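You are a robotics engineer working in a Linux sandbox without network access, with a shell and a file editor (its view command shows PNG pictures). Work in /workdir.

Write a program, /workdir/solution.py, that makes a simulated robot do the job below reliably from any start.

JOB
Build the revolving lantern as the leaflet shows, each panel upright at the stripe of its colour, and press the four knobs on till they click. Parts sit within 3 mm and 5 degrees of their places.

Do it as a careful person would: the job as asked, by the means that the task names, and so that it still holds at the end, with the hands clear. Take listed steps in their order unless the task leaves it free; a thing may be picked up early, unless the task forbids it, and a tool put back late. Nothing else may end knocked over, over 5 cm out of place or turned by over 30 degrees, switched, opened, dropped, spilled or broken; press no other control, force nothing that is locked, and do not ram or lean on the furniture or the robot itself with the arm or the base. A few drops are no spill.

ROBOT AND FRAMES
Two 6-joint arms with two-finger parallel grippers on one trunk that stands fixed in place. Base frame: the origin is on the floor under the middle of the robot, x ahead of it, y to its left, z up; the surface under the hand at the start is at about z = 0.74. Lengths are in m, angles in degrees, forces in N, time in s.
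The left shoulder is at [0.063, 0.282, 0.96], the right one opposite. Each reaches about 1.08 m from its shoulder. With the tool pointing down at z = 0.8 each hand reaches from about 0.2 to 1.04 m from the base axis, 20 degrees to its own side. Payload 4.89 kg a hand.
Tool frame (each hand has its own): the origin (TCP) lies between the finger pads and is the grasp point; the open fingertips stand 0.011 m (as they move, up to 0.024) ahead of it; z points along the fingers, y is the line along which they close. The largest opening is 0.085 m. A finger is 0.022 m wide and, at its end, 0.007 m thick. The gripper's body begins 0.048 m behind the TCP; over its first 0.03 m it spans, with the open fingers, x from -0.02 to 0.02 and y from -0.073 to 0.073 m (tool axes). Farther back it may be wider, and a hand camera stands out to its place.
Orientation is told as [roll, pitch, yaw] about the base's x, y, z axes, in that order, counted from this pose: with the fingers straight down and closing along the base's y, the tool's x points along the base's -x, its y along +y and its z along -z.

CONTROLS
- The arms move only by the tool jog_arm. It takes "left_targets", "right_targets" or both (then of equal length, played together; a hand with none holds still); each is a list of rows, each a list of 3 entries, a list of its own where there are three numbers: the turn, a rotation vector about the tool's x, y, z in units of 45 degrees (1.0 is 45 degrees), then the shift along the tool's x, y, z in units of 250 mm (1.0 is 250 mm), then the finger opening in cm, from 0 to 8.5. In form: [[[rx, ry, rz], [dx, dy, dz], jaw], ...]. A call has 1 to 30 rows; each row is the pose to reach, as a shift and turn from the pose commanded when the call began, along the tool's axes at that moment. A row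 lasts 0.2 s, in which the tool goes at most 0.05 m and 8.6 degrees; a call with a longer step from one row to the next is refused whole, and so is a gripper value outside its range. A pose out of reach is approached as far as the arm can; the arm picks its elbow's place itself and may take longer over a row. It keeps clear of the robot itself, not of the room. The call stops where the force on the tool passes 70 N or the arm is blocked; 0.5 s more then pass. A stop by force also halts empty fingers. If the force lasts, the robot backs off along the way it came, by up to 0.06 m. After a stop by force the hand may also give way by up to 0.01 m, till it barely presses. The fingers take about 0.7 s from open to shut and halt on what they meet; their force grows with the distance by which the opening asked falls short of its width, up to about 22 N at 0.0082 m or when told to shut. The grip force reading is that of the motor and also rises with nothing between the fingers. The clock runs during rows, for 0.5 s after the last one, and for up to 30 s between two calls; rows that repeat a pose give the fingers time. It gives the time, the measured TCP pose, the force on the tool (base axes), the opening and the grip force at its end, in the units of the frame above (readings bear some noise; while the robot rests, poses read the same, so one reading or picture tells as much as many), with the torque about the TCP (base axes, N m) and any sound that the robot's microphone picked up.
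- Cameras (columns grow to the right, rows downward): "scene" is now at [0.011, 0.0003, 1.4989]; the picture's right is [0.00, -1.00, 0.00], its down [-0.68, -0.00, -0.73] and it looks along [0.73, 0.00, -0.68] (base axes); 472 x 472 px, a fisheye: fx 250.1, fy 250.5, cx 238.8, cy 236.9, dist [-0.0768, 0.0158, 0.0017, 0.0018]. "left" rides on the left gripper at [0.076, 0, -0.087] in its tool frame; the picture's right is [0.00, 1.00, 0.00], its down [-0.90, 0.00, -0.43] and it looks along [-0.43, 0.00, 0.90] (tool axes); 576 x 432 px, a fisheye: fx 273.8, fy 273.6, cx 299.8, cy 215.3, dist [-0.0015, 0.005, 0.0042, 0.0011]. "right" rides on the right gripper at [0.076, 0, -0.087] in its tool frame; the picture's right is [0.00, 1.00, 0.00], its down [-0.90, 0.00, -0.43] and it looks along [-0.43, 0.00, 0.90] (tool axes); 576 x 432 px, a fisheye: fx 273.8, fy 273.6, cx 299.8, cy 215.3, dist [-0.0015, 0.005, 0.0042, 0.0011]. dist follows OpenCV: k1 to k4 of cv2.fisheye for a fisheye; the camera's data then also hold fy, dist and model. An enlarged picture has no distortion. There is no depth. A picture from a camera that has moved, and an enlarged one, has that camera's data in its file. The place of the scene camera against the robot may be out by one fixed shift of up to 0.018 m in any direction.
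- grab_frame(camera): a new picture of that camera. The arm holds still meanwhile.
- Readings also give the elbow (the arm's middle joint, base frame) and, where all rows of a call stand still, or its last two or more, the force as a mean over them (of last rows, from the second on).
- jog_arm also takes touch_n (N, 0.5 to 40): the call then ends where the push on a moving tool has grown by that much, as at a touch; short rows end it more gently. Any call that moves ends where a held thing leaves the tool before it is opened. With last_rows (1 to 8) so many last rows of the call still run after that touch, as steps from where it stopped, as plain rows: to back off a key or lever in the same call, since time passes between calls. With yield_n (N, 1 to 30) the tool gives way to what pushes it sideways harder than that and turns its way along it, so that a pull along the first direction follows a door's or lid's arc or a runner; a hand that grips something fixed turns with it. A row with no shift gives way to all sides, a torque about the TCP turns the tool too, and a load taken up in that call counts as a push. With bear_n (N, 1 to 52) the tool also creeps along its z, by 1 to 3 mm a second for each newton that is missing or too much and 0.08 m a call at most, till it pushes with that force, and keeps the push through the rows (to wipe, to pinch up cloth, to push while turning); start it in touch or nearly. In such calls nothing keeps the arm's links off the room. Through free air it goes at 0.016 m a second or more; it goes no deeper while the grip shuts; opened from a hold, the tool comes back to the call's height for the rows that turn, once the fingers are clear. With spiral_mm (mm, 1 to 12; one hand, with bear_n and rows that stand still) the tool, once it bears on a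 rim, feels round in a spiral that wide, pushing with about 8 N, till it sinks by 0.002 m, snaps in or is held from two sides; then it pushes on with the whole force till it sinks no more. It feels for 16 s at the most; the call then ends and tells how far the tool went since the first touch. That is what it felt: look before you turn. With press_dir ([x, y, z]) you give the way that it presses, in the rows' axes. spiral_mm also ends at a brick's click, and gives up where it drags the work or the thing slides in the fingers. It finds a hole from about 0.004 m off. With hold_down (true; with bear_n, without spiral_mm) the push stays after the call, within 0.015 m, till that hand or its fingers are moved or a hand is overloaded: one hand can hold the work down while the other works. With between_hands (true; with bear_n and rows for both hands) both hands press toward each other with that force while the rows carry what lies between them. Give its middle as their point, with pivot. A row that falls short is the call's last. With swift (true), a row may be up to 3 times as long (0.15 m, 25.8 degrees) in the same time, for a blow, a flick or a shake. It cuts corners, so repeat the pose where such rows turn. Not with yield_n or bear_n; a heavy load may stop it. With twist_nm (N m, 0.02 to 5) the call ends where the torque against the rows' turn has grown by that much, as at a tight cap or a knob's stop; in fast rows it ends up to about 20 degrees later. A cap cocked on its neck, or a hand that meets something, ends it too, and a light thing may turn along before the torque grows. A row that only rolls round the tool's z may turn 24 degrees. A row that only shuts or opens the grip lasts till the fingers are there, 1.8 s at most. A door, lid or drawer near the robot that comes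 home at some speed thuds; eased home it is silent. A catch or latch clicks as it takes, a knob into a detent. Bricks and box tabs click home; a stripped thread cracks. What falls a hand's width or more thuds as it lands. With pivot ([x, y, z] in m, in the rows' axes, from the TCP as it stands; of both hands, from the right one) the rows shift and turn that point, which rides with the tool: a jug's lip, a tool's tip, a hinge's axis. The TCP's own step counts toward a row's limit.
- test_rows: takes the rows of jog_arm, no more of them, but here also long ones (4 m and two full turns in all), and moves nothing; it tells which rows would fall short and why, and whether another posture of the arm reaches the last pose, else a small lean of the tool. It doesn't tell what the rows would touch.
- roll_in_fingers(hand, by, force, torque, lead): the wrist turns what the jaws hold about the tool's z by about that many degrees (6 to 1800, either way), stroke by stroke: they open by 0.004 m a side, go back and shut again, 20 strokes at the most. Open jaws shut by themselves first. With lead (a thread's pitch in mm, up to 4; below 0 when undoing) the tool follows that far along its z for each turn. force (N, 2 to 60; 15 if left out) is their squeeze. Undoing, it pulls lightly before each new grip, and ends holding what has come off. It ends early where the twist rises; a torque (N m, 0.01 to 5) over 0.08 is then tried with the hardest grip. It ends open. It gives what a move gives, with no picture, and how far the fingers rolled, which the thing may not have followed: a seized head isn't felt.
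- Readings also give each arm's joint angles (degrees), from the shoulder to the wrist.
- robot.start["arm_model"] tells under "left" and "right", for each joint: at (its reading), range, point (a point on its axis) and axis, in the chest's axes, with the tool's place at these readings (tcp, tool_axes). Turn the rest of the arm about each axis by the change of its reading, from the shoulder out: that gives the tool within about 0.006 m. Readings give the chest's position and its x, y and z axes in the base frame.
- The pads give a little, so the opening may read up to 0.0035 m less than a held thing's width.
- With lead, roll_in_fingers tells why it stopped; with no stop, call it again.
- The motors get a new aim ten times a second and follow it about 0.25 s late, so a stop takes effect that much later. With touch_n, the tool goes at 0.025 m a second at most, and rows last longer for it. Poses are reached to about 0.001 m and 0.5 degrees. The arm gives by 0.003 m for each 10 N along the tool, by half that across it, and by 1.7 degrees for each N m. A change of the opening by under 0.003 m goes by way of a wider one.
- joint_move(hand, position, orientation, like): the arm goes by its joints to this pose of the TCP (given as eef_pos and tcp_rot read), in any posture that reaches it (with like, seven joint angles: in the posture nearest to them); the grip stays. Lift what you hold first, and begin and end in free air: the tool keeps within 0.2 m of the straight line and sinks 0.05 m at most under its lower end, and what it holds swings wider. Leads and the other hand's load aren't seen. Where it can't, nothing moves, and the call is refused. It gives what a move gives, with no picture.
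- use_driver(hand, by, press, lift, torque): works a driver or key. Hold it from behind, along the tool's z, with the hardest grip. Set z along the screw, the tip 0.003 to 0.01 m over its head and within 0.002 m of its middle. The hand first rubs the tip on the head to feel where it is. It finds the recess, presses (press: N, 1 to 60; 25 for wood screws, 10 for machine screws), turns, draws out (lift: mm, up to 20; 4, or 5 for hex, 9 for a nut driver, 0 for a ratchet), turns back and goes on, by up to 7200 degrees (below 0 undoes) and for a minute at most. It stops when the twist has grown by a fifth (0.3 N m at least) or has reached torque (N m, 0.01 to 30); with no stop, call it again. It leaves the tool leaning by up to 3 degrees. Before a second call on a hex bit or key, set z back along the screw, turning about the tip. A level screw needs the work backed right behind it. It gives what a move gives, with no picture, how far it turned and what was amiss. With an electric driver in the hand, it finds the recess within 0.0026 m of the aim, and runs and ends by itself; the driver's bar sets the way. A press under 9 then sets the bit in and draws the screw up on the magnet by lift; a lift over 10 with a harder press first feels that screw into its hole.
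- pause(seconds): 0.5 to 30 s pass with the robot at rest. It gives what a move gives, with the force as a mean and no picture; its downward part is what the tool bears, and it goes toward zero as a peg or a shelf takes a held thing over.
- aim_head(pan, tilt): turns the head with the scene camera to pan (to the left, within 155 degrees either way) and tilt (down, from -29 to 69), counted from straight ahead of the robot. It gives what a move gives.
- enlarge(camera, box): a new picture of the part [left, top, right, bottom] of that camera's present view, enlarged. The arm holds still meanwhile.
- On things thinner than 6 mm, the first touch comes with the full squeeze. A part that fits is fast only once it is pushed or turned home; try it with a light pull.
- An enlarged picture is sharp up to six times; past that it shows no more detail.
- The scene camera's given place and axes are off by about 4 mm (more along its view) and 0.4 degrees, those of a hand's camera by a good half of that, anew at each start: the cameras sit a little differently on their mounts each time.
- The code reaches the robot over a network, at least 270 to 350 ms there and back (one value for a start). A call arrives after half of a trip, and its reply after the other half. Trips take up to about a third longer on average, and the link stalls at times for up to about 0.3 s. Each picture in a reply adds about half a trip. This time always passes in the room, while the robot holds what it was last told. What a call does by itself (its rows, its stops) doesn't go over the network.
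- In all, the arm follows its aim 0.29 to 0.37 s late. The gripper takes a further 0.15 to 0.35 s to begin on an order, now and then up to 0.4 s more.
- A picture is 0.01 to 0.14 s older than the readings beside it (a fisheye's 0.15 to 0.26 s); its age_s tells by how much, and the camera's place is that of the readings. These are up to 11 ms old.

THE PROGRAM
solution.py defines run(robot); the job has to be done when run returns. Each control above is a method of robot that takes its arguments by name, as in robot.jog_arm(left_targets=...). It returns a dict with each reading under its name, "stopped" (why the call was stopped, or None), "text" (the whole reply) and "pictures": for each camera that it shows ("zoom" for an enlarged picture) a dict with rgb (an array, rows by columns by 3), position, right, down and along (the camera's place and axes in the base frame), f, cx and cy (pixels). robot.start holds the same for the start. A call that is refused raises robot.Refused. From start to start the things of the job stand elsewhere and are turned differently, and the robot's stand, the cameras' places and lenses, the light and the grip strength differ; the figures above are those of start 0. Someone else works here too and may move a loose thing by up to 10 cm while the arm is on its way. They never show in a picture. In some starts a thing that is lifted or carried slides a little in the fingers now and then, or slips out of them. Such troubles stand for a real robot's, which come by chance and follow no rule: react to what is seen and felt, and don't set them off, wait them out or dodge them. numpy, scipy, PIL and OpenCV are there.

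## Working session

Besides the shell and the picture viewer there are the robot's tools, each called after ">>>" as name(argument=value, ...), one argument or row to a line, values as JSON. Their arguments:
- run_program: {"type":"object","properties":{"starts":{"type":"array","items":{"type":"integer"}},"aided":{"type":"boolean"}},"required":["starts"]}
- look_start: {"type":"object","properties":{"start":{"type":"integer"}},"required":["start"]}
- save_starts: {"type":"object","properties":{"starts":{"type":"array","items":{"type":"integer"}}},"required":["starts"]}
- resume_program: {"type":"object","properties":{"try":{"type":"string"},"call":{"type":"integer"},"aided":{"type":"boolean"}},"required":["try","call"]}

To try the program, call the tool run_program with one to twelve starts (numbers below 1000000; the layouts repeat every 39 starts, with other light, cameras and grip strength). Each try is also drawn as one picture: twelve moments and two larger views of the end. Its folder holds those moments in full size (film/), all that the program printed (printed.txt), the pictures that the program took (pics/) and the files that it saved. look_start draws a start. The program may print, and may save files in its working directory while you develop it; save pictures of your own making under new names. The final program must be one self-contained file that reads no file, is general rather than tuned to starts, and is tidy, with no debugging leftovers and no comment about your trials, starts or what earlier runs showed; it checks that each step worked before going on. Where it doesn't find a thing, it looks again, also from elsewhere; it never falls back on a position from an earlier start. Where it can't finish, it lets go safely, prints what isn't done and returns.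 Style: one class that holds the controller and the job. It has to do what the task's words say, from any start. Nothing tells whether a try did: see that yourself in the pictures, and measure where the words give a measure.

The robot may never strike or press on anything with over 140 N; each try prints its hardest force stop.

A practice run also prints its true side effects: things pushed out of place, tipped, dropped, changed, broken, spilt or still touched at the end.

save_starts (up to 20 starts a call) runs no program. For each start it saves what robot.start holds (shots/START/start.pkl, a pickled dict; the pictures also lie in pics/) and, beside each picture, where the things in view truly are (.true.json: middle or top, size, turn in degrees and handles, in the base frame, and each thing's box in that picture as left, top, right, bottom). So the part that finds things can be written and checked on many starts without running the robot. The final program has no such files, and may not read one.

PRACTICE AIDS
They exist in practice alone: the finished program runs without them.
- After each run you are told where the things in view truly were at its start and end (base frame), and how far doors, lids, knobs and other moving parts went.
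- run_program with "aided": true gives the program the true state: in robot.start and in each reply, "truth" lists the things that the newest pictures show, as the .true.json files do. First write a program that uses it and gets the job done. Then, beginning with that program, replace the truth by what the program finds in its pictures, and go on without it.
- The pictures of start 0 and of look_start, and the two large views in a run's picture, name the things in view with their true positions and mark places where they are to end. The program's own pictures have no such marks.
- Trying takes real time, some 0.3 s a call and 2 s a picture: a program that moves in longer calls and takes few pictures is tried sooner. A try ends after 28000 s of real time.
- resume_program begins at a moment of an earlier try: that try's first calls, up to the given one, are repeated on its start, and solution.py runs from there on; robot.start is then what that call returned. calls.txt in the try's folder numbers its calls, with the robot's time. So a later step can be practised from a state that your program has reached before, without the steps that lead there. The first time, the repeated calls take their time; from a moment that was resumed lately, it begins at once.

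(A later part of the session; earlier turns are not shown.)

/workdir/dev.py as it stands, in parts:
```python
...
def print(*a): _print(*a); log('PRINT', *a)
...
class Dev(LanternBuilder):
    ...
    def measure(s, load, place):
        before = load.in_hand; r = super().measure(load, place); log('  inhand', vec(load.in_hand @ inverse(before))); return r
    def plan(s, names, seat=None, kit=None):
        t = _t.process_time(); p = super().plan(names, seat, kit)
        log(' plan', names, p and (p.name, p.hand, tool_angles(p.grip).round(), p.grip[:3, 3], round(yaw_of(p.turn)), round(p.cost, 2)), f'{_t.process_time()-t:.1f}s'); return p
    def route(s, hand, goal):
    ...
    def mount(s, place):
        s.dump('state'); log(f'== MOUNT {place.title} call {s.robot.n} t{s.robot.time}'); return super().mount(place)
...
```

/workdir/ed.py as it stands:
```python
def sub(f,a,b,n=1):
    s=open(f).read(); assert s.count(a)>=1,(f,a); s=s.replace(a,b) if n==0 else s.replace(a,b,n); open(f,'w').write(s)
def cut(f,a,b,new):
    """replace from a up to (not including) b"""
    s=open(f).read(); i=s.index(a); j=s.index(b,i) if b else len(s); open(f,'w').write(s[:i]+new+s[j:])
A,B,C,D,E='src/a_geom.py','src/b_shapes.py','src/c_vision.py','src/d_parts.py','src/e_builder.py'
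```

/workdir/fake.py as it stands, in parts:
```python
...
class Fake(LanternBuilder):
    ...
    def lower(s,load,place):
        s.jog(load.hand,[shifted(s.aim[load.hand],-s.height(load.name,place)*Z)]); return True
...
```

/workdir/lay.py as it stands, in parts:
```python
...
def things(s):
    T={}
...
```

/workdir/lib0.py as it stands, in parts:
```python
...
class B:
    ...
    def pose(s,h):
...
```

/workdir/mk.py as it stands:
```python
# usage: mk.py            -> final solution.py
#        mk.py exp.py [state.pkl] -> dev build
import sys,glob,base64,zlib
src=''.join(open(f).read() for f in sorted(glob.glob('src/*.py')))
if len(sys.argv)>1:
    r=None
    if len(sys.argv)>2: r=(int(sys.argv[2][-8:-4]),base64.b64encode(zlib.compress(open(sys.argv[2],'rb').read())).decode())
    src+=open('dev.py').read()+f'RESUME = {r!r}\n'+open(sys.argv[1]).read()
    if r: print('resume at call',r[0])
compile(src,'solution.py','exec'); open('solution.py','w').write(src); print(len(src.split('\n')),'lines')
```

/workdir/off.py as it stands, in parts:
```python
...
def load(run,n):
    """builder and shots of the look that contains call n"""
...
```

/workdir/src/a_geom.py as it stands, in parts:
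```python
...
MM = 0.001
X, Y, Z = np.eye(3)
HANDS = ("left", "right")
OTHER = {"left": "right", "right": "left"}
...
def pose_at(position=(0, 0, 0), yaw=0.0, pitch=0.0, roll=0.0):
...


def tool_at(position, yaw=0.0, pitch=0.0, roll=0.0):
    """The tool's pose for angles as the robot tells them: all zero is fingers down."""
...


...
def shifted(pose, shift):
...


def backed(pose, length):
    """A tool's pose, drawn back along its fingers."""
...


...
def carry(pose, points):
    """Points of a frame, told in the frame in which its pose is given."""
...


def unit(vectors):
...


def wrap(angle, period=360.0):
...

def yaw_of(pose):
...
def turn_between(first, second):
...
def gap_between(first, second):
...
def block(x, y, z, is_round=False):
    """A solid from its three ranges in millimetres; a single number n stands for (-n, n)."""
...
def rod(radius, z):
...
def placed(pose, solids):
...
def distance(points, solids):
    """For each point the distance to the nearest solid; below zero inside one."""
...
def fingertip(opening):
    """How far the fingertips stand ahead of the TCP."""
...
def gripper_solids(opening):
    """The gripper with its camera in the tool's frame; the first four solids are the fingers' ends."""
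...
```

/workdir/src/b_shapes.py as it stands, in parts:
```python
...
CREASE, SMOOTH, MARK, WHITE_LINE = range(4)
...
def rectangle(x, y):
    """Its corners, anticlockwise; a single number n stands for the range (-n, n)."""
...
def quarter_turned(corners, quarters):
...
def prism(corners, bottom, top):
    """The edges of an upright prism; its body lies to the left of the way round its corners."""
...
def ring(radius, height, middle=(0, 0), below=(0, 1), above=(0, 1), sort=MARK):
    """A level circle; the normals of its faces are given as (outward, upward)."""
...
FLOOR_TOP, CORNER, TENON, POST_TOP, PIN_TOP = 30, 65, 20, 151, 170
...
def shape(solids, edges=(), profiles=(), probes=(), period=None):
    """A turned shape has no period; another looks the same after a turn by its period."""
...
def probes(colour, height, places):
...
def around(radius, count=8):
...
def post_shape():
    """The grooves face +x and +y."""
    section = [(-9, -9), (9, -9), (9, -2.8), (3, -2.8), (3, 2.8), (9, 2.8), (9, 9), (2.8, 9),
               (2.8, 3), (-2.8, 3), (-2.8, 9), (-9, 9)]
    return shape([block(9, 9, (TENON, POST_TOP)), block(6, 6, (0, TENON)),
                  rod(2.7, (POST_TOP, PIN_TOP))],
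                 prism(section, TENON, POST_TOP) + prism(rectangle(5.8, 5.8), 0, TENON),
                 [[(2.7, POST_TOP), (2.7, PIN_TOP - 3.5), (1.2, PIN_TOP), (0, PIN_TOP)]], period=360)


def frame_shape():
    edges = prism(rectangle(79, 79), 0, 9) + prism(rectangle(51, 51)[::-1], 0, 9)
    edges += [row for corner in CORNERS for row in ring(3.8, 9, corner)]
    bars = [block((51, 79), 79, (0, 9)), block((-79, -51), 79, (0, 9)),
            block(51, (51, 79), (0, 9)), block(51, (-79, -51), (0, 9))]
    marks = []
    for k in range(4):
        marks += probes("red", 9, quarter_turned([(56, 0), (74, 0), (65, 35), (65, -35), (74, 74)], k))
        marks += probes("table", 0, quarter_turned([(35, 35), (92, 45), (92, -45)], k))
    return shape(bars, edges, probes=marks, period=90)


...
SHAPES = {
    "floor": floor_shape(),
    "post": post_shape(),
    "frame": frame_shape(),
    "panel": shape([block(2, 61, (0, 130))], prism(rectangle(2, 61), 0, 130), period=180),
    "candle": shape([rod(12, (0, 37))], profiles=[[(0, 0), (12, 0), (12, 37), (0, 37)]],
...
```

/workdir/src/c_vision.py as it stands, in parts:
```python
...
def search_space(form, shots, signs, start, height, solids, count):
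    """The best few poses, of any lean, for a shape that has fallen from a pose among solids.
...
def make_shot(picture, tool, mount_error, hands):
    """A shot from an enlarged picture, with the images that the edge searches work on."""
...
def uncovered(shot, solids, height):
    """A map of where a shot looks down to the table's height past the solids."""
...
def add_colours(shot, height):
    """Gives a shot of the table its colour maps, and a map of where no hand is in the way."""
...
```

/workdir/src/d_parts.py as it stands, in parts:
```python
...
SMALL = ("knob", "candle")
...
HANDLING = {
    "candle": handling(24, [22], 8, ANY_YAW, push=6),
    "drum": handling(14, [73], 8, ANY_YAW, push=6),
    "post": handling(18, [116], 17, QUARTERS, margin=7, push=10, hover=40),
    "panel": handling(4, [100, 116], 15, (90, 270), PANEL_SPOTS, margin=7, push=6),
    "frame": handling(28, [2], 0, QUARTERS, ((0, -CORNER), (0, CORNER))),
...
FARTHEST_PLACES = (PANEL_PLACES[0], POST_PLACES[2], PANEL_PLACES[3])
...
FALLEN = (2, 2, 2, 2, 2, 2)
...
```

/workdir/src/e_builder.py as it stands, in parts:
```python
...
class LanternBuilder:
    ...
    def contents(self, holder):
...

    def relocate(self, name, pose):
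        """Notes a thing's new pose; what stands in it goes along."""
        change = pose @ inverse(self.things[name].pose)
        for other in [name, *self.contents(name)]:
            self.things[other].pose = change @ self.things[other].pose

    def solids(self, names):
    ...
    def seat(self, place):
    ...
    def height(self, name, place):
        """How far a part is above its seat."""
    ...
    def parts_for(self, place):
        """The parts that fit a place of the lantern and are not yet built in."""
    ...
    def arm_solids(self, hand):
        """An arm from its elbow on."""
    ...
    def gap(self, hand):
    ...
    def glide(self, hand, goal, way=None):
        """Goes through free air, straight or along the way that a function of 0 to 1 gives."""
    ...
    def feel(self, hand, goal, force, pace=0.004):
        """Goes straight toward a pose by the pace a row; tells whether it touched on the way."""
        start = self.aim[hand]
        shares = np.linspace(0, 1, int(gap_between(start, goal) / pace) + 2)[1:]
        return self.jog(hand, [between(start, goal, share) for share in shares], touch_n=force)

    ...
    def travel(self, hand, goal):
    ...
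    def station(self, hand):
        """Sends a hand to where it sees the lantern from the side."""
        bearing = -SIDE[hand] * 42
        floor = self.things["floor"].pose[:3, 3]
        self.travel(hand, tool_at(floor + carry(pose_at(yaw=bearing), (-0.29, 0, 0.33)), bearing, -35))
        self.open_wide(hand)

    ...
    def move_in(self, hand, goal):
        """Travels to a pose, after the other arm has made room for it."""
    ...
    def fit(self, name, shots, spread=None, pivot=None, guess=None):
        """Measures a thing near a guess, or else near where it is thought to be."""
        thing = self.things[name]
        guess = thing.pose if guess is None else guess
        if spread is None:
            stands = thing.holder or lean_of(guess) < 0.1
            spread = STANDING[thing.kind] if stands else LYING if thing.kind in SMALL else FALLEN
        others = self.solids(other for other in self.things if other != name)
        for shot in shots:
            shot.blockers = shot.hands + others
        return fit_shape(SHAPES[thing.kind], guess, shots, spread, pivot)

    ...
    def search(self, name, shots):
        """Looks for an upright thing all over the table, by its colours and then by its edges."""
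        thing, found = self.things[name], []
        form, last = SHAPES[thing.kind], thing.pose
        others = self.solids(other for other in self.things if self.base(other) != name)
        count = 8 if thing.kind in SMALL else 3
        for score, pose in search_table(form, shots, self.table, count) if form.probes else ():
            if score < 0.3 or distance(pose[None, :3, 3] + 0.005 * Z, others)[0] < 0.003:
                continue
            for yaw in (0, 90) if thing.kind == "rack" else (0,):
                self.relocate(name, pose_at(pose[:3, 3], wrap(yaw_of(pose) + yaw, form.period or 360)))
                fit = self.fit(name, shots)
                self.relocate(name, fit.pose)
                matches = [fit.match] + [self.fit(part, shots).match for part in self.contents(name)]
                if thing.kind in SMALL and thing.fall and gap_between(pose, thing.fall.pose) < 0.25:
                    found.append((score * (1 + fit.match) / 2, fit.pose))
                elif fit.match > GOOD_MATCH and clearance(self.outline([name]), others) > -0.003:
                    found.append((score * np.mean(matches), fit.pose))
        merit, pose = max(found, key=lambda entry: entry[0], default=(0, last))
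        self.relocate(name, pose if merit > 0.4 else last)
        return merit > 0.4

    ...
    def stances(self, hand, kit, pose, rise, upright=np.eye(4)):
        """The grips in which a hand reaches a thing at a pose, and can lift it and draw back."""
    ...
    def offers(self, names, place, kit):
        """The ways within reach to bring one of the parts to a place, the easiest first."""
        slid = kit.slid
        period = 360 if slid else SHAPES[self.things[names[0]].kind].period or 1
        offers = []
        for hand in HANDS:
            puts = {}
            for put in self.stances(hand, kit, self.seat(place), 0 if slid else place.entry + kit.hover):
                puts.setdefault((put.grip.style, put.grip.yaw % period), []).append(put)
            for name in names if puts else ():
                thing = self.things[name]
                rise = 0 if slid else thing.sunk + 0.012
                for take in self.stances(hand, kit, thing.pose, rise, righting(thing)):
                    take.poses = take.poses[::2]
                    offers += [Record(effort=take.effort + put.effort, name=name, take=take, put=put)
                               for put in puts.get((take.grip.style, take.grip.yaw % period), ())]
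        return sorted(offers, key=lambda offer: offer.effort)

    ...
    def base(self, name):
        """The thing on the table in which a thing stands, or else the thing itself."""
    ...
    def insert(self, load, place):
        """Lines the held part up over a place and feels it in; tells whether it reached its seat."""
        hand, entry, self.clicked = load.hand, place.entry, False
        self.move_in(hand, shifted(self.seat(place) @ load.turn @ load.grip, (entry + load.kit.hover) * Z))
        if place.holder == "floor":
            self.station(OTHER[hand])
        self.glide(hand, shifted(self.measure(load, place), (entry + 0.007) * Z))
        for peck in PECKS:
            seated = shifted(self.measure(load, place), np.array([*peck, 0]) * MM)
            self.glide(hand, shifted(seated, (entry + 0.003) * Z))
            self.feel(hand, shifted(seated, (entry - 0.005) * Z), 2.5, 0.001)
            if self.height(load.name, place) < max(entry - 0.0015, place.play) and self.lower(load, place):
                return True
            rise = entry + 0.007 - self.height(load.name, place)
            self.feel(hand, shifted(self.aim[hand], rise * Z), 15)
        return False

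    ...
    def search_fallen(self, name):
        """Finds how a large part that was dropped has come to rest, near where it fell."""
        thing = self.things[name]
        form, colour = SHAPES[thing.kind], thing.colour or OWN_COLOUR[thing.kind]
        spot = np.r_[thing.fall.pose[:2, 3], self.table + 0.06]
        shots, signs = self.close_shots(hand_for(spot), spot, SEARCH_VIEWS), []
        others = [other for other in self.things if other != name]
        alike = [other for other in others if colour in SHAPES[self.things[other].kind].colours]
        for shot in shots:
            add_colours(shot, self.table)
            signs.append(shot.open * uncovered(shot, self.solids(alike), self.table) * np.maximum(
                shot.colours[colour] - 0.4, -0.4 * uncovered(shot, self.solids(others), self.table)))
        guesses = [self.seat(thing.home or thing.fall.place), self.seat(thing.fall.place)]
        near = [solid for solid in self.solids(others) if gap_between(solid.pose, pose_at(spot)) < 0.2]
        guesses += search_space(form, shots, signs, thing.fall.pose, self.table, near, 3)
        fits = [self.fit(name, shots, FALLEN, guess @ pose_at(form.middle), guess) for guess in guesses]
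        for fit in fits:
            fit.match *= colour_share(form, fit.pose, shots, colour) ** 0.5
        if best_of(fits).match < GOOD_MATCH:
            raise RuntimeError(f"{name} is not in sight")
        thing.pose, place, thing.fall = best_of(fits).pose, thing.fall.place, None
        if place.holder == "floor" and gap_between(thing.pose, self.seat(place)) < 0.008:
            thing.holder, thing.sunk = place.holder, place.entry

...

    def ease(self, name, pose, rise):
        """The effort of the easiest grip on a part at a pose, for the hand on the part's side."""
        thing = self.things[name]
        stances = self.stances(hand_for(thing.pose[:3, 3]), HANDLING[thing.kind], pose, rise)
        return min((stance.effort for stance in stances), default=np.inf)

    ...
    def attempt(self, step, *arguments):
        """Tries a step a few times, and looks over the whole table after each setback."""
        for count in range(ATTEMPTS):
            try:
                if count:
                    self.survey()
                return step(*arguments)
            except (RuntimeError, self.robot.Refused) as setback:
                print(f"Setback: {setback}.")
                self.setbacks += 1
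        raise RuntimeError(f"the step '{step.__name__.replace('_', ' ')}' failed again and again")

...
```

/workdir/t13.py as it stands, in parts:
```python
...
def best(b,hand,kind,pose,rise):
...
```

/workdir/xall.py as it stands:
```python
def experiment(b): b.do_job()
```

```bash
cd /workdir; awk '/== MOUNT yellow panel/{c++} c==2' runs/034_start17/log.txt | grep -v "route" | head -70 | cut -c1-210
```

```text
== MOUNT yellow panel call 385 t989.1
 plan ['panel 0'] ('panel 0', 'left', array([-90., -10.,   0.]), array([0.    , 0.0166, 0.1257]), -180, np.float64(1.87)) 1.4s
   j386 t1008.8 r n14  p[0.5486, -0.1645, 1.0711] r[0.0, -35.1, 41.8] F[-0.1, -0.4, -0.1] T[0.01, 0.02, -0.01] g0.0847  
   j387 t1013.9 l n20  p[0.7654, 0.261, 0.9766] r[5.9, -10.0, -79.8] F[-0.3, 0.3, -0.7] T[0.02, 0.05, 0.02] g0.0854  
   j388 t1015.6 l n4  p[0.7659, 0.2608, 0.947] r[5.9, -10.0, -79.8] F[-0.7, 0.4, -0.3] T[0.0, -0.03, -0.01] g0.0854  
  fit rack @390 m0.98 d[0.41, 0.31, 0.0, 0.0, 0.0, -0.08] at[0.8525 0.2492 0.7412] 0.4s
  fit panel 0 @390 m0.97 d[0.64, -0.68, -0.0, -0.0, -0.75, -0.48] at[0.7918 0.2355 0.7493] 0.3s
   j391 t1020.2 l n1  p[0.7659, 0.2608, 0.9471] r[5.9, -10.0, -79.8] F[-0.3, -0.1, -0.4] T[0.02, 0.03, 0.01] g0.0181  
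   j392 t1021.7 l n3  p[0.7662, 0.2576, 0.9328] r[6.6, -10.1, -80.4] F[-0.7, -0.7, -0.1] T[0.0, 0.02, 0.0] g0.0181  
   j393 t1025.6 l n15 {'touch_n': 5} p[0.7743, 0.2483, 0.8785] r[6.6, -10.1, -80.4] F[0.5, 0.1, 0.0] T[-0.01, 0.01, 0.0] g0.0181  
   j394 t1027.3 l n4 {'touch_n': 3} p[0.7746, 0.2483, 0.8746] r[6.6, -10.1, -80.4] F[0.5, -0.1, -0.2] T[0.0, -0.01, 0.02] g0.0181  
   j395 t1029.0 l n1  p[0.7747, 0.2484, 0.8746] r[6.7, -10.1, -80.4] F[0.6, -0.6, -0.4] T[0.02, -0.03, 0.03] g0.0041  
   j396 t1033.8 l n19 {'touch_n': 15} p[0.7875, 0.2516, 0.9458] r[0.0, -10.2, -79.2] F[0.1, -0.1, -0.7] T[0.01, -0.01, 0.01] g0.0041  
   j397 t1036.4 l n8  p[0.7858, 0.2518, 1.0904] r[0.0, -10.2, -79.2] F[-0.1, -0.1, -0.4] T[0.0, -0.01, 0.0] g0.0041  
   j398 t1041.5 l n21  p[0.7514, -0.0347, 1.0878] r[0.3, -9.9, 1.8] F[0.0, -0.3, -1.2] T[0.0, -0.02, -0.01] g0.0041  
   j399 t1043.2 l n4  p[0.7512, -0.036, 1.0492] r[0.2, -10.0, 1.8] F[0.6, 0.1, 0.4] T[0.03, 0.01, -0.04] g0.0041  
  fit floor @401 m0.97 d[0.23, 0.03, -0.0, 0.0, 0.0, 0.04] at[0.7657 0.0297 0.7412] 1.0s
  fit floor @401 m0.99 d[-0.07, -0.29, -0.0, 0.0, 0.0, 0.0] at[0.7656 0.0294 0.7412] 0.3s
  fit floor @402 m0.98 d[0.36, 0.62, -0.0, 0.0, 0.0, 0.0] at[0.766  0.0303 0.7412] 0.3s
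  fit panel 0 @401 m0.93 d[-11.88, -0.27, -1.31, -0.1, 11.9, -0.01] at[ 0.753  -0.0355  0.9261] 0.7s
  inhand [-11.88, -0.27, -1.31, -0.1, 11.9, -0.01]
   j403 t1051.4 l n5  p[0.7408, -0.0355, 1.0356] r[-0.1, -21.6, 2.3] F[1.4, 0.3, 10.0] T[-0.04, 0.34, -0.01] g0.0041  
  fit floor @405 m0.92 d[-0.72, 0.2, -0.0, 0.0, 0.0, 0.03] at[0.7649 0.0298 0.7412] 0.8s
  fit floor @405 m0.89 d[-0.26, -0.26, -0.0, 0.0, 0.0, -0.0] at[0.7647 0.0296 0.7412] 0.3s
  fit floor @406 m0.98 d[0.73, 0.48, -0.0, 0.0, 0.0, -0.0] at[0.7656 0.0303 0.7412] 0.3s
  fit panel 0 @405 m0.86 d[-2.37, 0.2, -1.14, 0.03, 7.14, -0.19] at[ 0.7541 -0.0353  0.9144] 0.5s
  inhand [-2.37, 0.2, -1.14, 0.03, 7.14, -0.19]
   j407 t1059.4 l n4  p[0.7395, -0.036, 1.0163] r[0.3, -29.3, 1.7] F[-0.3, 0.6, 0.3] T[0.0, 0.02, 0.0] g0.0041  
   j408 t1060.7 l n2 {'touch_n': 2.5} p[0.7386, -0.0372, 1.0163] r[-0.3, -29.3, 2.0] F[-0.5, -0.1, 0.2] T[0.0, 0.01, 0.0] g0.0041  
   j409 t1064.4 l n14 {'touch_n': 3} p[0.7389, -0.0364, 0.9751] r[-0.3, -29.3, 2.0] F[-0.8, -0.6, -0.1] T[-0.02, 0.03, 0.01] g0.0041  
   j410 t1068.1 l n14 {'touch_n': 3} p[0.7391, -0.037, 0.9354] r[-0.3, -29.1, 2.0] F[1.4, 0.2, 0.3] T[0.02, -0.15, -0.05] g0.0041  
   j411 t1070.9 l n14 {'touch_n': 3} p[0.74, -0.0367, 0.9121] r[-0.2, -29.3, 2.0] F[1.3, 0.1, -0.4] T[0.04, -0.21, -0.02] g0.0041  STOP stopped in row 10 (left hand): the force on the tool changed by as much as
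   j412 t1074.0 l n11 {'touch_n': 4.5} p[0.7396, -0.0375, 0.8943] r[0.1, -29.8, 1.9] F[4.1, 1.2, 0.9] T[0.17, -0.38, 0.01] g0.0041  
   j413 t1075.5 l n3  p[0.74, -0.037, 0.8934] r[-0.1, -29.6, 2.0] F[3.5, 0.9, 0.9] T[0.08, -0.34, 0.02] g0.0041  
   j414 t1077.9 l n10 {'touch_n': 4.5} p[0.7401, -0.0372, 0.8905] r[0.0, -29.6, 2.0] F[0.9, 0.8, 0.8] T[0.03, -0.24, 0.03] g0.0041  STOP stopped in row 8 (left hand): the force on the tool changed by as much as
   j415 t1079.8 l n1  p[0.74, -0.0372, 0.8901] r[0.0, -29.1, 2.0] F[-0.2, 0.4, 0.4] T[-0.02, 0.0, -0.02] g0.0121  
   j416 t1082.5 l n9 {'touch_n': 8} p[0.7224, -0.0379, 0.9215] r[0.0, -29.2, 2.0] F[-0.8, 0.3, -0.4] T[-0.01, -0.01, 0.0] g0.0121  
   j417 t1084.2 l n4  p[0.7028, -0.0372, 0.9547] r[0.0, -29.2, 2.0] F[0.2, -0.4, -0.3] T[-0.01, 0.0, -0.03] g0.0121  
   j418 t1086.1 l n1  p[0.7029, -0.0372, 0.9546] r[0.0, -29.1, 2.0] F[-0.2, 1.3, 0.2] T[0.0, 0.01, -0.01] g0.0851  
  fit floor @420 m0.90 d[0.48, 0.07, -0.0, 0.0, 0.0, 0.06] at[0.7654 0.0299 0.7412] 1.0s
  fit floor @420 m0.95 d[-0.92, -0.42, -0.0, 0.0, 0.0, 0.0] at[0.7645 0.0295 0.7412] 0.4s
  fit floor @421 m0.96 d[0.14, 0.31, -0.0, 0.0, 0.0, 0.0] at[0.7655 0.0302 0.7412] 0.2s
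  fit panel 0 @420 m1.00 d[0.0, -0.04, -4.12, -1.26, 0.11, -0.09] at[ 0.7705 -0.0361  0.7687] 0.4s
 VERIFY panel 0 False [1.12, 2.57, 0.0, -0.19, -2.85, 179.96]
PRINT Setback: panel 0 does not sit in its place.
   j422 t1094.8 r n16  p[0.4979, -0.5007, 1.1205] r[0.0, -0.2, -0.1] F[0.3, -0.2, 0.8] T[0.0, -0.01, 0.01] g0.0847  
   j423 t1096.4 l n3  p[0.7036, -0.038, 0.9717] r[0.0, -29.1, 2.0] F[0.1, 0.1, 0.6] T[0.0, -0.03, 0.03] g0.0851  
   j424 t1102.5 l n26  p[0.8416, 0.5019, 1.1387] r[-0.3, -7.7, 0.2] F[0.2, -0.6, -0.5] T[-0.01, -0.03, 0.0] g0.0851  
   j427 t1108.7 l n14  p[0.6225, 0.3224, 1.1422] r[-0.3, -7.7, 0.2] F[1.0, -0.8, 0.3] T[0.01, 0.02, 0.0] g0.0851  
   j430 t1114.8 l n15  p[0.7808, 0.0404, 1.1412] r[-0.3, -7.7, 0.1] F[0.8, 0.6, 0.4] T[-0.01, 0.01, -0.04] g0.0851  
   j433 t1123.0 l n24  p[0.5018, 0.5012, 1.1212] r[0.1, 0.1, -0.3] F[-0.6, -0.6, 0.1] T[0.01, 0.01, -0.02] g0.0851  
   j434 t1127.2 r n16  p[0.8378, -0.4999, 1.1394] r[-0.1, -7.9, -0.1] F[0.2, -0.4, 0.2] T[0.01, -0.01, -0.02] g0.0847  
   j437 t1133.3 r n14  p[0.6175, -0.3192, 1.1406] r[-0.1, -7.9, -0.1] F[0.3, -0.7, -0.4] T[-0.01, -0.01, 0.01] g0.0847  
   j440 t1139.5 r n15  p[0.7782, -0.0407, 1.1409] r[-0.2, -7.9, -0.1] F[-0.2, 0.0, -0.2] T[-0.01, -0.03, -0.03] g0.0847  
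  fit floor @426 m0.96 d[-0.23, -0.39, -0.0, 0.0, 0.0, -0.06] at[0.7652 0.0295 0.7412] 2.0s
  fit post block @426 m0.93 d[0.41, -0.16, 0.0, 0.0, 0.0, 0.02] at[ 0.6617 -0.2521  0.7412] 0.9s
  fit rack @426 m0.96 d[-0.25, -0.43, 0.0, 0.0, 0.0, 0.02] at[0.8523 0.2487 0.7412] 1.0s
  fit frame @426 m0.96 d[0.28, -0.09, 0.0, 0.0, 0.0, -0.02] at[ 0.9133 -0.1909  0.7412] 1.5s
  fit knob 0 @426 m1.00 d[0.15, -0.09, 0.0, 0.0, 0.0, 0.0] at[0.8651 0.4135 0.7412] 0.9s
  fit knob 1 @426 m1.00 d[0.26, -0.24, 0.0, 0.0, 0.0, 0.0] at[0.6452 0.3952 0.7412] 1.1s
  fit knob 2 @426 m0.98 d[0.25, -0.2, 0.0, 0.0, 0.0, 0.0] at[0.6461 0.3486 0.7412] 1.2s
  fit knob 3 @426 m0.99 d[0.05, -0.22, 0.0, 0.0, 0.0, 0.0] at[0.7086 0.3217 0.7412] 1.3s
  fit panel 2 @426 m0.93 d[0.08, 0.0, -0.0, -0.0, 0.06, -0.16] at[0.8737 0.2529 0.7492] 1.1s
 SURVEY missing []
```

```bash
cd /workdir; ls shots/0 shots/0/pics; python - <<'E'
import json,glob
for s in range(20):
    f=sorted(glob.glob(f'shots/{s}/pics/*scene*.true.json'))[0]
    d=json.load(open(f)); L=d if isinstance(d,list) else d.get('things',d)
    if s==0:
        for t in L:
            if 'panel' in str(t): print(t)
E
ls runs/034_start49 | head -20; ls runs/034_start49/film
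```

```text
shots/0:
pics
start.pkl

shots/0/pics:
000_left.json
000_left.png
000_left.true.json
000_right.json
000_right.png
000_right.true.json
000_scene.json
000_scene.png
000_scene.true.json
{'name': 'red blossom panel', 'centre': [0.808, 0.167, 0.813], 'size': [0.122, 0.004, 0.13], 'yaw': -90.0, 'tilt': 3, 'foot_top_z': [0.748, 0.878], 'box': [187, 214, 218, 233]}
{'name': 'yellow butterfly panel', 'centre': [0.724, 0.166, 0.813], 'size': [0.122, 0.004, 0.13], 'yaw': -90.0, 'tilt': 3, 'foot_top_z': [0.748, 0.878], 'box': [185, 227, 217, 248]}
{'name': 'green lotus panel', 'centre': [0.85, 0.167, 0.813], 'size': [0.122, 0.004, 0.13], 'yaw': -90.0, 'tilt': 3, 'foot_top_z': [0.748, 0.878], 'box': [189, 208, 220, 227]}
{'name': 'blue moon panel', 'centre': [0.766, 0.167, 0.813], 'size': [0.122, 0.004, 0.13], 'yaw': -90.0, 'tilt': 3, 'foot_top_z': [0.748, 0.878], 'box': [186, 220, 218, 241]}
calls.txt
end_0628.pkl
film
film.png
fit_0073_panel0.jpg
fit_0073_rack.jpg
fit_0085_rack.jpg
fit_0107_candle.jpg
fit_0116_candle.jpg
fit_0116_floor.jpg
fit_0120_candle.jpg
fit_0120_floor.jpg
fit_0131_candle.jpg
fit_0131_floor.jpg
fit_0138_drum.jpg
fit_0149_drum.jpg
fit_0149_floor.jpg
fit_0153_drum.jpg
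fit_0153_floor.jpg
fit_0166_drum.jpg
00_0s.png
01_42s.png
02_88s.png
03_157s.png
04_287s.png
05_409s.png
06_565s.png
07_775s.png
08_1012s.png
09_1247s.png
10_1483s.png
11_1661s.png
```

```bash
cd /workdir; python - <<'E'
import cv2,glob,numpy as np,re
ims=[]
for s in (13,49,51,54,58,40):
    fs=sorted(glob.glob(f'runs/034_start{s}/fit_*_knob*.jpg'))
    fs=sorted(glob.glob(f'runs/034_start{s}/pics/*.png'))
    # last two-hand look
    log=open(f'runs/034_start{s}/log.txt').read()
    n=int(re.findall(r'fit frame @(\d+)',log)[-1])
    ims.append(cv2.resize(cv2.imread(f'runs/034_start{s}/fit_{n:04d}_frame.jpg'),(800,400)))
cv2.imwrite('v.jpg',np.vstack([np.hstack(ims[i:i+2]) for i in (0,2,4)]))
E
python - <<'E'
import glob
print(sorted(glob.glob('/workdir/runs/034_start49/pics/*'))[-8:])
E
```

```text
['/workdir/runs/034_start49/pics/664_zoom.json', '/workdir/runs/034_start49/pics/664_zoom.png', '/workdir/runs/034_start49/pics/665_zoom.json', '/workdir/runs/034_start49/pics/665_zoom.png', '/workdir/runs/034_start49/pics/669_zoom.json', '/workdir/runs/034_start49/pics/669_zoom.png', '/workdir/runs/034_start49/pics/683_zoom.json', '/workdir/runs/034_start49/pics/683_zoom.png']
```

View /workdir/v.jpg

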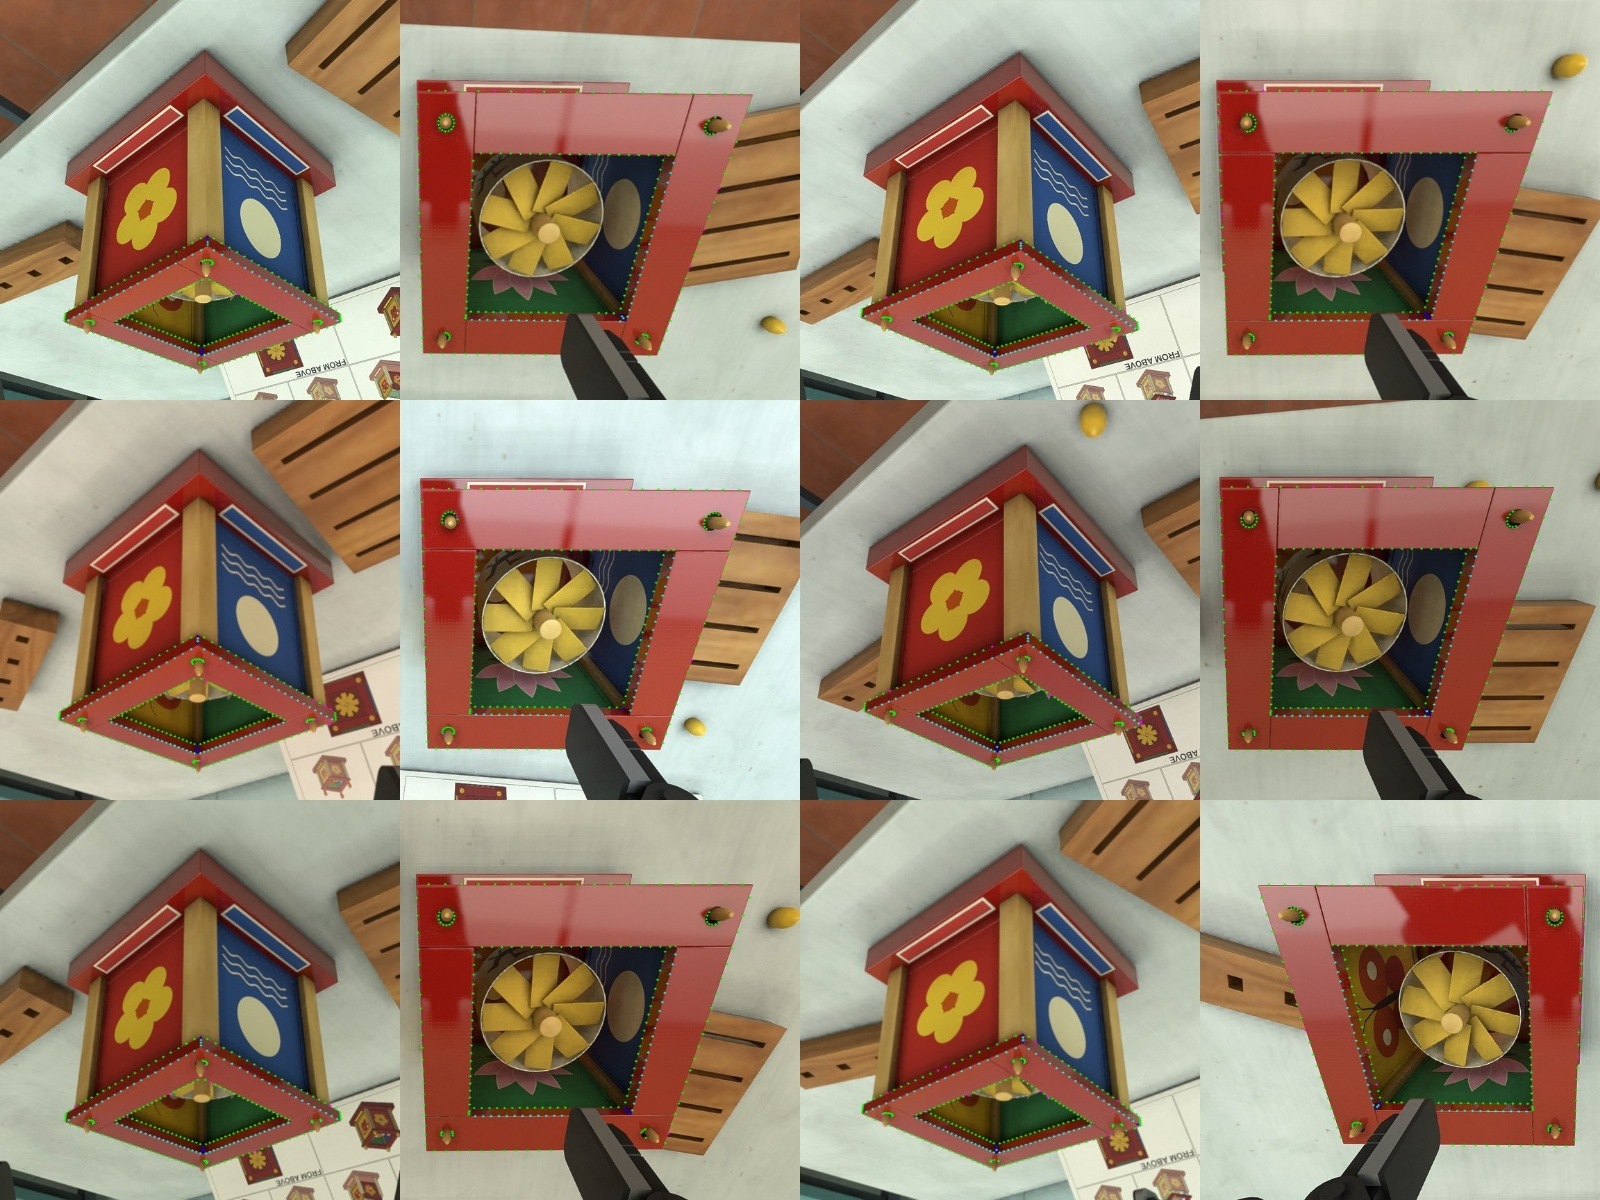

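```bash
cd /workdir; awk 'length>100{print FILENAME":"FNR": "$0}' src/*.py; python -m pyflakes --version 2>&1 | head -1; python mk.py; python - <<'E'
import ast,re
s=open('/workdir/solution.py').read(); t=ast.parse(s)
names=set()
for n in ast.walk(t):
    if isinstance(n,ast.FunctionDef): names.add(n.name)
for n in t.body:
    if isinstance(n,ast.Assign):
        for x in ast.walk(n.targets[0]):
            if isinstance(x,ast.Name): names.add(x.id)
for n in sorted(names):
    if len(re.findall(r'\b'+n+r'\b',s))<2: print('unused',n)
E
```

```text
src/a_geom.py:198:     """The gripper with its camera in the tool's frame; the first four solids are the fingers' ends."""
src/b_shapes.py:63:             for row in ring(*corner, (0, 0), below, above, SMOOTH if below @ above > 0.6 else CREASE)]
src/b_shapes.py:105:     return [(radius * np.cos(a), radius * np.sin(a)) for a in np.linspace(0, 2 * np.pi, count, False)]
src/b_shapes.py:116:         marks += probes(colour, FLOOR_TOP, quarter_turned([(79.5, y) for y in (-42, -20, 20, 42)], k))
src/b_shapes.py:128:                  [[(2.7, POST_TOP), (2.7, PIN_TOP - 3.5), (1.2, PIN_TOP), (0, PIN_TOP)]], period=360)
src/b_shapes.py:138:         marks += probes("red", 9, quarter_turned([(56, 0), (74, 0), (65, 35), (65, -35), (74, 74)], k))
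src/c_vision.py:13:     return cv2.remap(image, flat, None, cv2.INTER_LINEAR).reshape(pixels.shape[:-1] + image.shape[2:])
src/c_vision.py:65:             row, column = 50 + np.rint(carry(pose_at(yaw=yaw), (x, y, 0))[:2] * MM / cell).astype(int)
src/c_vision.py:66:             sums[colour] = sums[colour] + layers[z, colour][row:row + len(xs), column:column + len(ys)]
src/c_vision.py:304:     doubt = np.r_[0.01, 0.01, 0.0005, 0.01, ([0.003] * 3 + [0.004] * 3) * 2, [0.0003] * 3 * len(views)]
src/d_parts.py:37:         grips.append(Record(pose=pose_at(yaw=yaw) @ backed(tool_at(tips, 0, tilt), fingertip(width * MM)),
src/e_builder.py:53:         return np.concatenate([carry(self.things[name].pose, SHAPES[self.things[name].kind].skeleton)
src/e_builder.py:198:             stops.append(stop + np.r_[random.uniform((-0.25, -0.2, -0.02), (0.1, 0.2, 0.2)), 0, 0, 0])
src/e_builder.py:229:             start[3] = stop[3] + wrap(start[3] - stop[3]) if abs(stop - start)[3] > 350 else start[3]
src/e_builder.py:244:         self.travel(hand, tool_at(floor + carry(pose_at(yaw=bearing), (-0.29, 0, 0.33)), bearing, -35))
src/e_builder.py:272:                 pixels = (lens["cx"], lens["cy"]) + lens["f"] * unit(rays[:, :2]) * np.arccos(rays[:, 2:])
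src/e_builder.py:278:             solids = placed(tool, gripper_solids(self.gap(hand))[:-3]) + self.arm_solids(OTHER[hand])
src/e_builder.py:307:         """Wide shots of the table by both hands; after each setback they are taken from elsewhere."""
src/e_builder.py:347:                 self.relocate(name, pose_at(pose[:3, 3], wrap(yaw_of(pose) + yaw, form.period or 360)))
src/e_builder.py:350:                 matches = [fit.match] + [self.fit(part, shots).match for part in self.contents(name)]
src/e_builder.py:431:             for put in self.stances(hand, kit, self.seat(place), 0 if slid else place.entry + kit.hover):
src/e_builder.py:438:                     offers += [Record(effort=take.effort + put.effort, name=name, take=take, put=put)
src/e_builder.py:453:         along = [other for other in self.things if kit.slid and self.base(other) == self.base(names[0])]
src/e_builder.py:469:         return Record(name=best.name, hand=best.take.hand, kit=kit, grip=best.take.grip.pose, place=place,
src/e_builder.py:561:         """Lines the held part up over a place and feels it in; tells whether it reached its seat."""
src/e_builder.py:563:         self.move_in(hand, shifted(self.seat(place) @ load.turn @ load.grip, (entry + load.kit.hover) * Z))
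src/e_builder.py:571:             if self.height(load.name, place) < max(entry - 0.0015, place.play) and self.lower(load, place):
src/e_builder.py:607:         """Puts a part in its planned place outside the lantern, or else rests it on what is there."""
src/e_builder.py:622:         spots = start + [(x, y, 0) for radius in np.arange(0, 0.3, 0.02) for x, y in around(radius, 24)]
src/e_builder.py:623:         room = distance(spots, [*self.solids(other for other in self.things if other != name), *taken])
src/e_builder.py:642:                 shot.colours[colour] - 0.4, -0.4 * uncovered(shot, self.solids(others), self.table)))
src/e_builder.py:644:         near = [solid for solid in self.solids(others) if gap_between(solid.pose, pose_at(spot)) < 0.2]
src/e_builder.py:646:         fits = [self.fit(name, shots, FALLEN, guess @ pose_at(form.middle), guess) for guess in guesses]
src/e_builder.py:782:             self.ease(self.parts_for(place)[0], self.seat(place), place.entry + HANDLING[place.kind].hover)
src/e_builder.py:796:         """Finds all things; the leaflet's stand and the table's edges lie at known ways from the floor."""
python3.13: No module named pyflakes
1744 lines
unused X
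unused Y
unused __init__
```

```bash
cd /workdir; python - <<'E'
from ed import *
sub(A,'X, Y, Z = np.eye(3)\n','Z = np.array([0.0, 0.0, 1.0])\n')
sub(A,'''"""The gripper with its camera in the tool's frame; the first four solids are the fingers' ends."""''',
 '''"""The gripper in the tool's frame: first the fingers' ends, last the camera and its mount."""''')
sub(B,'''            for row in ring(*corner, (0, 0), below, above, SMOOTH if below @ above > 0.6 else CREASE)]''',
'''            for row in ring(*corner, (0, 0), below, above,
                            SMOOTH if below @ above > 0.6 else CREASE)]''')
sub(B,'''    return [(radius * np.cos(a), radius * np.sin(a)) for a in np.linspace(0, 2 * np.pi, count, False)]''',
'''    angles = np.linspace(0, 2 * np.pi, count, False)
    return [(radius * np.cos(angle), radius * np.sin(angle)) for angle in angles]''')
sub(B,'''        marks += probes(colour, FLOOR_TOP, quarter_turned([(79.5, y) for y in (-42, -20, 20, 42)], k))''',
'''        marks += probes(colour, FLOOR_TOP, quarter_turned(product([79.5], (-42, -20, 20, 42)), k))''')
sub(B,'''    return shape([block(9, 9, (TENON, POST_TOP)), block(6, 6, (0, TENON)),
                  rod(2.7, (POST_TOP, PIN_TOP))],
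                 prism(section, TENON, POST_TOP) + prism(rectangle(5.8, 5.8), 0, TENON),
                 [[(2.7, POST_TOP), (2.7, PIN_TOP - 3.5), (1.2, PIN_TOP), (0, PIN_TOP)]], period=360)''',
'''    pin = [(2.7, POST_TOP), (2.7, PIN_TOP - 3.5), (1.2, PIN_TOP), (0, PIN_TOP)]
    return shape([block(9, 9, (TENON, POST_TOP)), block(6, 6, (0, TENON)),
                  rod(2.7, (POST_TOP, PIN_TOP))],
                 prism(section, TENON, POST_TOP) + prism(rectangle(5.8, 5.8), 0, TENON),
                 [pin], period=360)''')
sub(B,'''    marks = []
    for k in range(4):
        marks += probes("red", 9, quarter_turned([(56, 0), (74, 0), (65, 35), (65, -35), (74, 74)], k))''',
'''    marks, on_bar = [], [(56, 0), (74, 0), (65, 35), (65, -35), (74, 74)]
    for k in range(4):
        marks += probes("red", 9, quarter_turned(on_bar, k))''')
sub(C,'''    return cv2.remap(image, flat, None, cv2.INTER_LINEAR).reshape(pixels.shape[:-1] + image.shape[2:])''',
'''    values = cv2.remap(image, flat, None, cv2.INTER_LINEAR)
    return values.reshape(pixels.shape[:-1] + image.shape[2:])''')
sub(C,'''            row, column = 50 + np.rint(carry(pose_at(yaw=yaw), (x, y, 0))[:2] * MM / cell).astype(int)
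            sums[colour] = sums[colour] + layers[z, colour][row:row + len(xs), column:column + len(ys)]''',
'''            offset = carry(pose_at(yaw=yaw), (x, y, 0))[:2] * MM
            row, column = 50 + np.rint(offset / cell).astype(int)
            sums[colour] += layers[z, colour][row:row + len(xs), column:column + len(ys)]''')
sub(C,'''    doubt = np.r_[0.01, 0.01, 0.0005, 0.01, ([0.003] * 3 + [0.004] * 3) * 2, [0.0003] * 3 * len(views)]''',
'''    doubt = np.r_[0.01, 0.01, 0.0005, 0.01, ([0.003] * 3 + [0.004] * 3) * 2,
                  [0.0003] * 3 * len(views)]''')
sub(D,'''        grips.append(Record(pose=pose_at(yaw=yaw) @ backed(tool_at(tips, 0, tilt), fingertip(width * MM)),
                            yaw=yaw, style=(tilt, along, across, height),
''','''        pose = pose_at(yaw=yaw) @ backed(tool_at(tips, 0, tilt), fingertip(width * MM))
        grips.append(Record(pose=pose, yaw=yaw, style=(tilt, along, across, height),
''')
sub(E,'''        return np.concatenate([carry(self.things[name].pose, SHAPES[self.things[name].kind].skeleton)
                               for name in names])''',
'''        things = [self.things[name] for name in names]
        return np.concatenate([carry(thing.pose, SHAPES[thing.kind].skeleton) for thing in things])''')
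sub(E,'''            stops.append(stop + np.r_[random.uniform((-0.25, -0.2, -0.02), (0.1, 0.2, 0.2)), 0, 0, 0])''',
'''            stop[:3] += random.uniform((-0.25, -0.2, -0.02), (0.1, 0.2, 0.2))
            stops.append(stop)''')
sub(E,'''            start[3] = stop[3] + wrap(start[3] - stop[3]) if abs(stop - start)[3] > 350 else start[3]
''','''            if abs(stop - start)[3] > 350:
                start[3] = stop[3] + wrap(start[3] - stop[3])
''')
sub(E,'''        floor = self.things["floor"].pose[:3, 3]
        self.travel(hand, tool_at(floor + carry(pose_at(yaw=bearing), (-0.29, 0, 0.33)), bearing, -35))''',
'''        position = carry(pose_at(self.things["floor"].pose[:3, 3], bearing), (-0.29, 0, 0.33))
        self.travel(hand, tool_at(position, bearing, -35))''')
sub(E,'''                pixels = (lens["cx"], lens["cy"]) + lens["f"] * unit(rays[:, :2]) * np.arccos(rays[:, 2:])
''','''                angles = unit(rays[:, :2]) * np.arccos(rays[:, 2:])
                pixels = (lens["cx"], lens["cy"]) + lens["f"] * angles
''')
sub(E,'''            solids = placed(tool, gripper_solids(self.gap(hand))[:-3]) + self.arm_solids(OTHER[hand])
            shots.append(make_shot(picture, tool, self.mount_error[hand], solids))''',
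'''            gripper = placed(tool, gripper_solids(self.gap(hand))[:-3])
            shots.append(make_shot(picture, tool, self.mount_error[hand],
                                   gripper + self.arm_solids(OTHER[hand])))''')
sub(E,'"""Wide shots of the table by both hands; after each setback they are taken from elsewhere."""',
 '"""Wide shots of the table by both hands, from other places after each setback."""')
sub(E,'''                self.relocate(name, pose_at(pose[:3, 3], wrap(yaw_of(pose) + yaw, form.period or 360)))
                fit = self.fit(name, shots)
                self.relocate(name, fit.pose)
                matches = [fit.match] + [self.fit(part, shots).match for part in self.contents(name)]
''','''                self.relocate(name, pose_at(pose[:3, 3], wrap(yaw_of(pose) + yaw, period)))
                fit = self.fit(name, shots)
                self.relocate(name, fit.pose)
                matches = [self.fit(part, shots).match for part in self.contents(name)]
''')
sub(E,'found.append((score * np.mean(matches), fit.pose))','found.append((score * np.mean([fit.match, *matches]), fit.pose))')
sub(E,'''        count = 8 if thing.kind in SMALL else 3
''','''        count, period = 8 if thing.kind in SMALL else 3, form.period or 360
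''')
sub(E,'''        slid = kit.slid
        period = 360 if slid else SHAPES[self.things[names[0]].kind].period or 1
''','''        period = 360 if kit.slid else SHAPES[self.things[names[0]].kind].period or 1
        hover = 0 if kit.slid else place.entry + kit.hover
''')
sub(E,'self.stances(hand, kit, self.seat(place), 0 if slid else place.entry + kit.hover)','self.stances(hand, kit, self.seat(place), hover)')
sub(E,'rise = 0 if slid else thing.sunk + 0.012','rise = 0 if kit.slid else thing.sunk + 0.012')
sub(E,'''                    offers += [Record(effort=take.effort + put.effort, name=name, take=take, put=put)
                               for put in puts.get((take.grip.style, take.grip.yaw % period), ())]''',
'''                    offers += [
                        Record(effort=take.effort + put.effort, name=name, take=take, put=put)
                        for put in puts.get((take.grip.style, take.grip.yaw % period), ())]''')
sub(E,'''        along = [other for other in self.things if kit.slid and self.base(other) == self.base(names[0])]
''','''        along = [other for other in self.things
                 if kit.slid and self.base(other) == self.base(names[0])]
''')
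sub(E,'''        return Record(name=best.name, hand=best.take.hand, kit=kit, grip=best.take.grip.pose, place=place,
                      turn=pose_at(yaw=best.put.grip.yaw - best.take.grip.yaw), cost=least)''',
'''        return Record(name=best.name, hand=best.take.hand, kit=kit, grip=best.take.grip.pose,
                      place=place, turn=pose_at(yaw=best.put.grip.yaw - best.take.grip.yaw))''')
sub('dev.py',', round(p.cost, 2))',', np.float64(0))')
sub(E,'"""Lines the held part up over a place and feels it in; tells whether it reached its seat."""','"""Lines the held part up over a place and feels it in; tells whether it got there."""')
sub(E,'''        self.move_in(hand, shifted(self.seat(place) @ load.turn @ load.grip, (entry + load.kit.hover) * Z))
''','''        seated = self.seat(place) @ load.turn @ load.grip
        self.move_in(hand, shifted(seated, (entry + load.kit.hover) * Z))
''')
sub(E,'''        self.glide(hand, shifted(self.measure(load, place), (entry + 0.007) * Z))''',
'''        self.feel(hand, shifted(self.measure(load, place), (entry + 0.007) * Z), 3)''')
sub(E,'''            if self.height(load.name, place) < max(entry - 0.0015, place.play) and self.lower(load, place):
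''','''            entered = self.height(load.name, place) < max(entry - 0.0015, place.play)
            if entered and self.lower(load, place):
''')
sub(E,'''        shares = np.linspace(0, 1, int(gap_between(start, goal) / pace) + 2)[1:]
''','''        count = int(max(gap_between(start, goal) / pace, turn_between(start, goal) / 2)) + 1
        shares = np.linspace(0, 1, count + 1)[1:]
''')
sub(E,'"""Puts a part in its planned place outside the lantern, or else rests it on what is there."""','"""Puts a part in its place outside the lantern, or else rests it on what is there."""')
sub(E,'''        spots = start + [(x, y, 0) for radius in np.arange(0, 0.3, 0.02) for x, y in around(radius, 24)]
        room = distance(spots, [*self.solids(other for other in self.things if other != name), *taken])
''','''        spots = start + [(x, y, 0) for radius in np.arange(0, 0.3, 0.02)
                         for x, y in around(radius, 24)]
        room = distance(spots, [*self.solids(self.others(name)), *taken])
''')
sub(E,'''    def relocate(self, name, pose):''','''    def others(self, name):
        return [other for other in self.things if other != name]

    def relocate(self, name, pose):''')
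sub(E,'others = self.solids(other for other in self.things if other != name)','others = self.solids(self.others(name))')
cut(E,'''        others = [other for other in self.things if other != name]
        alike''','''        for fit in fits:
            fit.match *=''','''        others = self.solids(self.others(name))
        alike = self.solids(other for other in self.others(name)
                            if colour in SHAPES[self.things[other].kind].colours)
        for shot in shots:
            add_colours(shot, self.table)
            sign = np.maximum(shot.colours[colour], 0.4 - 0.4 * uncovered(shot, others, self.table))
            signs.append((sign - 0.4) * shot.open * uncovered(shot, alike, self.table))
        near = [solid for solid in others if gap_between(solid.pose, pose_at(spot)) < 0.2]
        guesses = [self.seat(thing.home or thing.fall.place), self.seat(thing.fall.place),
                   *search_space(form, shots, signs, thing.fall.pose, self.table, near, 3)]
        fits = [self.fit(name, shots, FALLEN, guess @ pose_at(form.middle), guess)
                for guess in guesses]
''')
sub(E,'''    def ease(self, name, pose, rise):''','''    def ease(self, name, pose, rise):''')
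sub(E,'''            self.ease(self.parts_for(place)[0], self.seat(place), place.entry + HANDLING[place.kind].hover)
            for place in FARTHEST_PLACES))''','''            self.ease(self.parts_for(place)[0], self.seat(place),
                      place.entry + HANDLING[place.kind].hover) for place in FARTHEST_PLACES))''')
sub(E,'''"""Finds all things; the leaflet's stand and the table's edges lie at known ways from the floor."""''',
'''"""Finds all things. The leaflet stands behind the floor, and the table runs across."""''')
sub(E,'except (RuntimeError, self.robot.Refused) as setback:','except (RuntimeError, ValueError, self.robot.Refused) as setback:')
E
awk 'length>100{print FILENAME":"FNR": "$0}' src/*.py; grep -n "\bX\b\|\bY\b" src/*.py; python mk.py xall.py; grep -n "cost" fake.py | head; timeout 500 python fake.py q 3 | tail -25
```

```text
1857 lines
19:        if s.verbose or p.cost>5 or kit: print(' plan',getattr(seat,'title',''),(p.name,p.hand,tool_angles(s.things[p.name].pose@p.grip).round().tolist(),round(yaw_of(p.turn)),round(p.cost,2)),f'{time.process_time()-t:.1f}s')
== start 3 {'floor': (0.875, 0.079, 0), 'post block': (0.776, -0.149, 20), 'rack': (0.873, 0.309, 6), 'frame': (1.064, -0.231, -40), 'drum': (0.986, 0.512, 0), 'candle': (0.984, -0.455, 0), 'knob 0': (0.73, 0.348, 0), 'knob 1': (0.795, 0.586, 0), 'knob 2': (0.756, 0.453, 0), 'knob 3': (0.855, 0.48, 0)}
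 SHIFT rack [0. 0. 0.] [] 0.1s
 SHIFT floor [-0.1089 -0.0154 -0.    ] [] 15.5s
le "<string>", line 1731, in attempt
  File "<string>", line 1663, in bring_floor_in_reach
  File "<string>", line 1647, in draw_nearer
  File "/workdir/fake.py", line 19, in plan
    if s.verbose or p.cost>5 or kit: print(' plan',getattr(seat,'title',''),(p.name,p.hand,tool_angles(s.things[p.name].pose@p.grip).round().tolist(),round(yaw_of(p.turn)),round(p.cost,2)),f'{time.process_time()-t:.1f}s')
                    ^^^^^^
AttributeError: 'types.SimpleNamespace' object has no attribute 'cost'

 calls 0 rows 0 pics 0 17s
```

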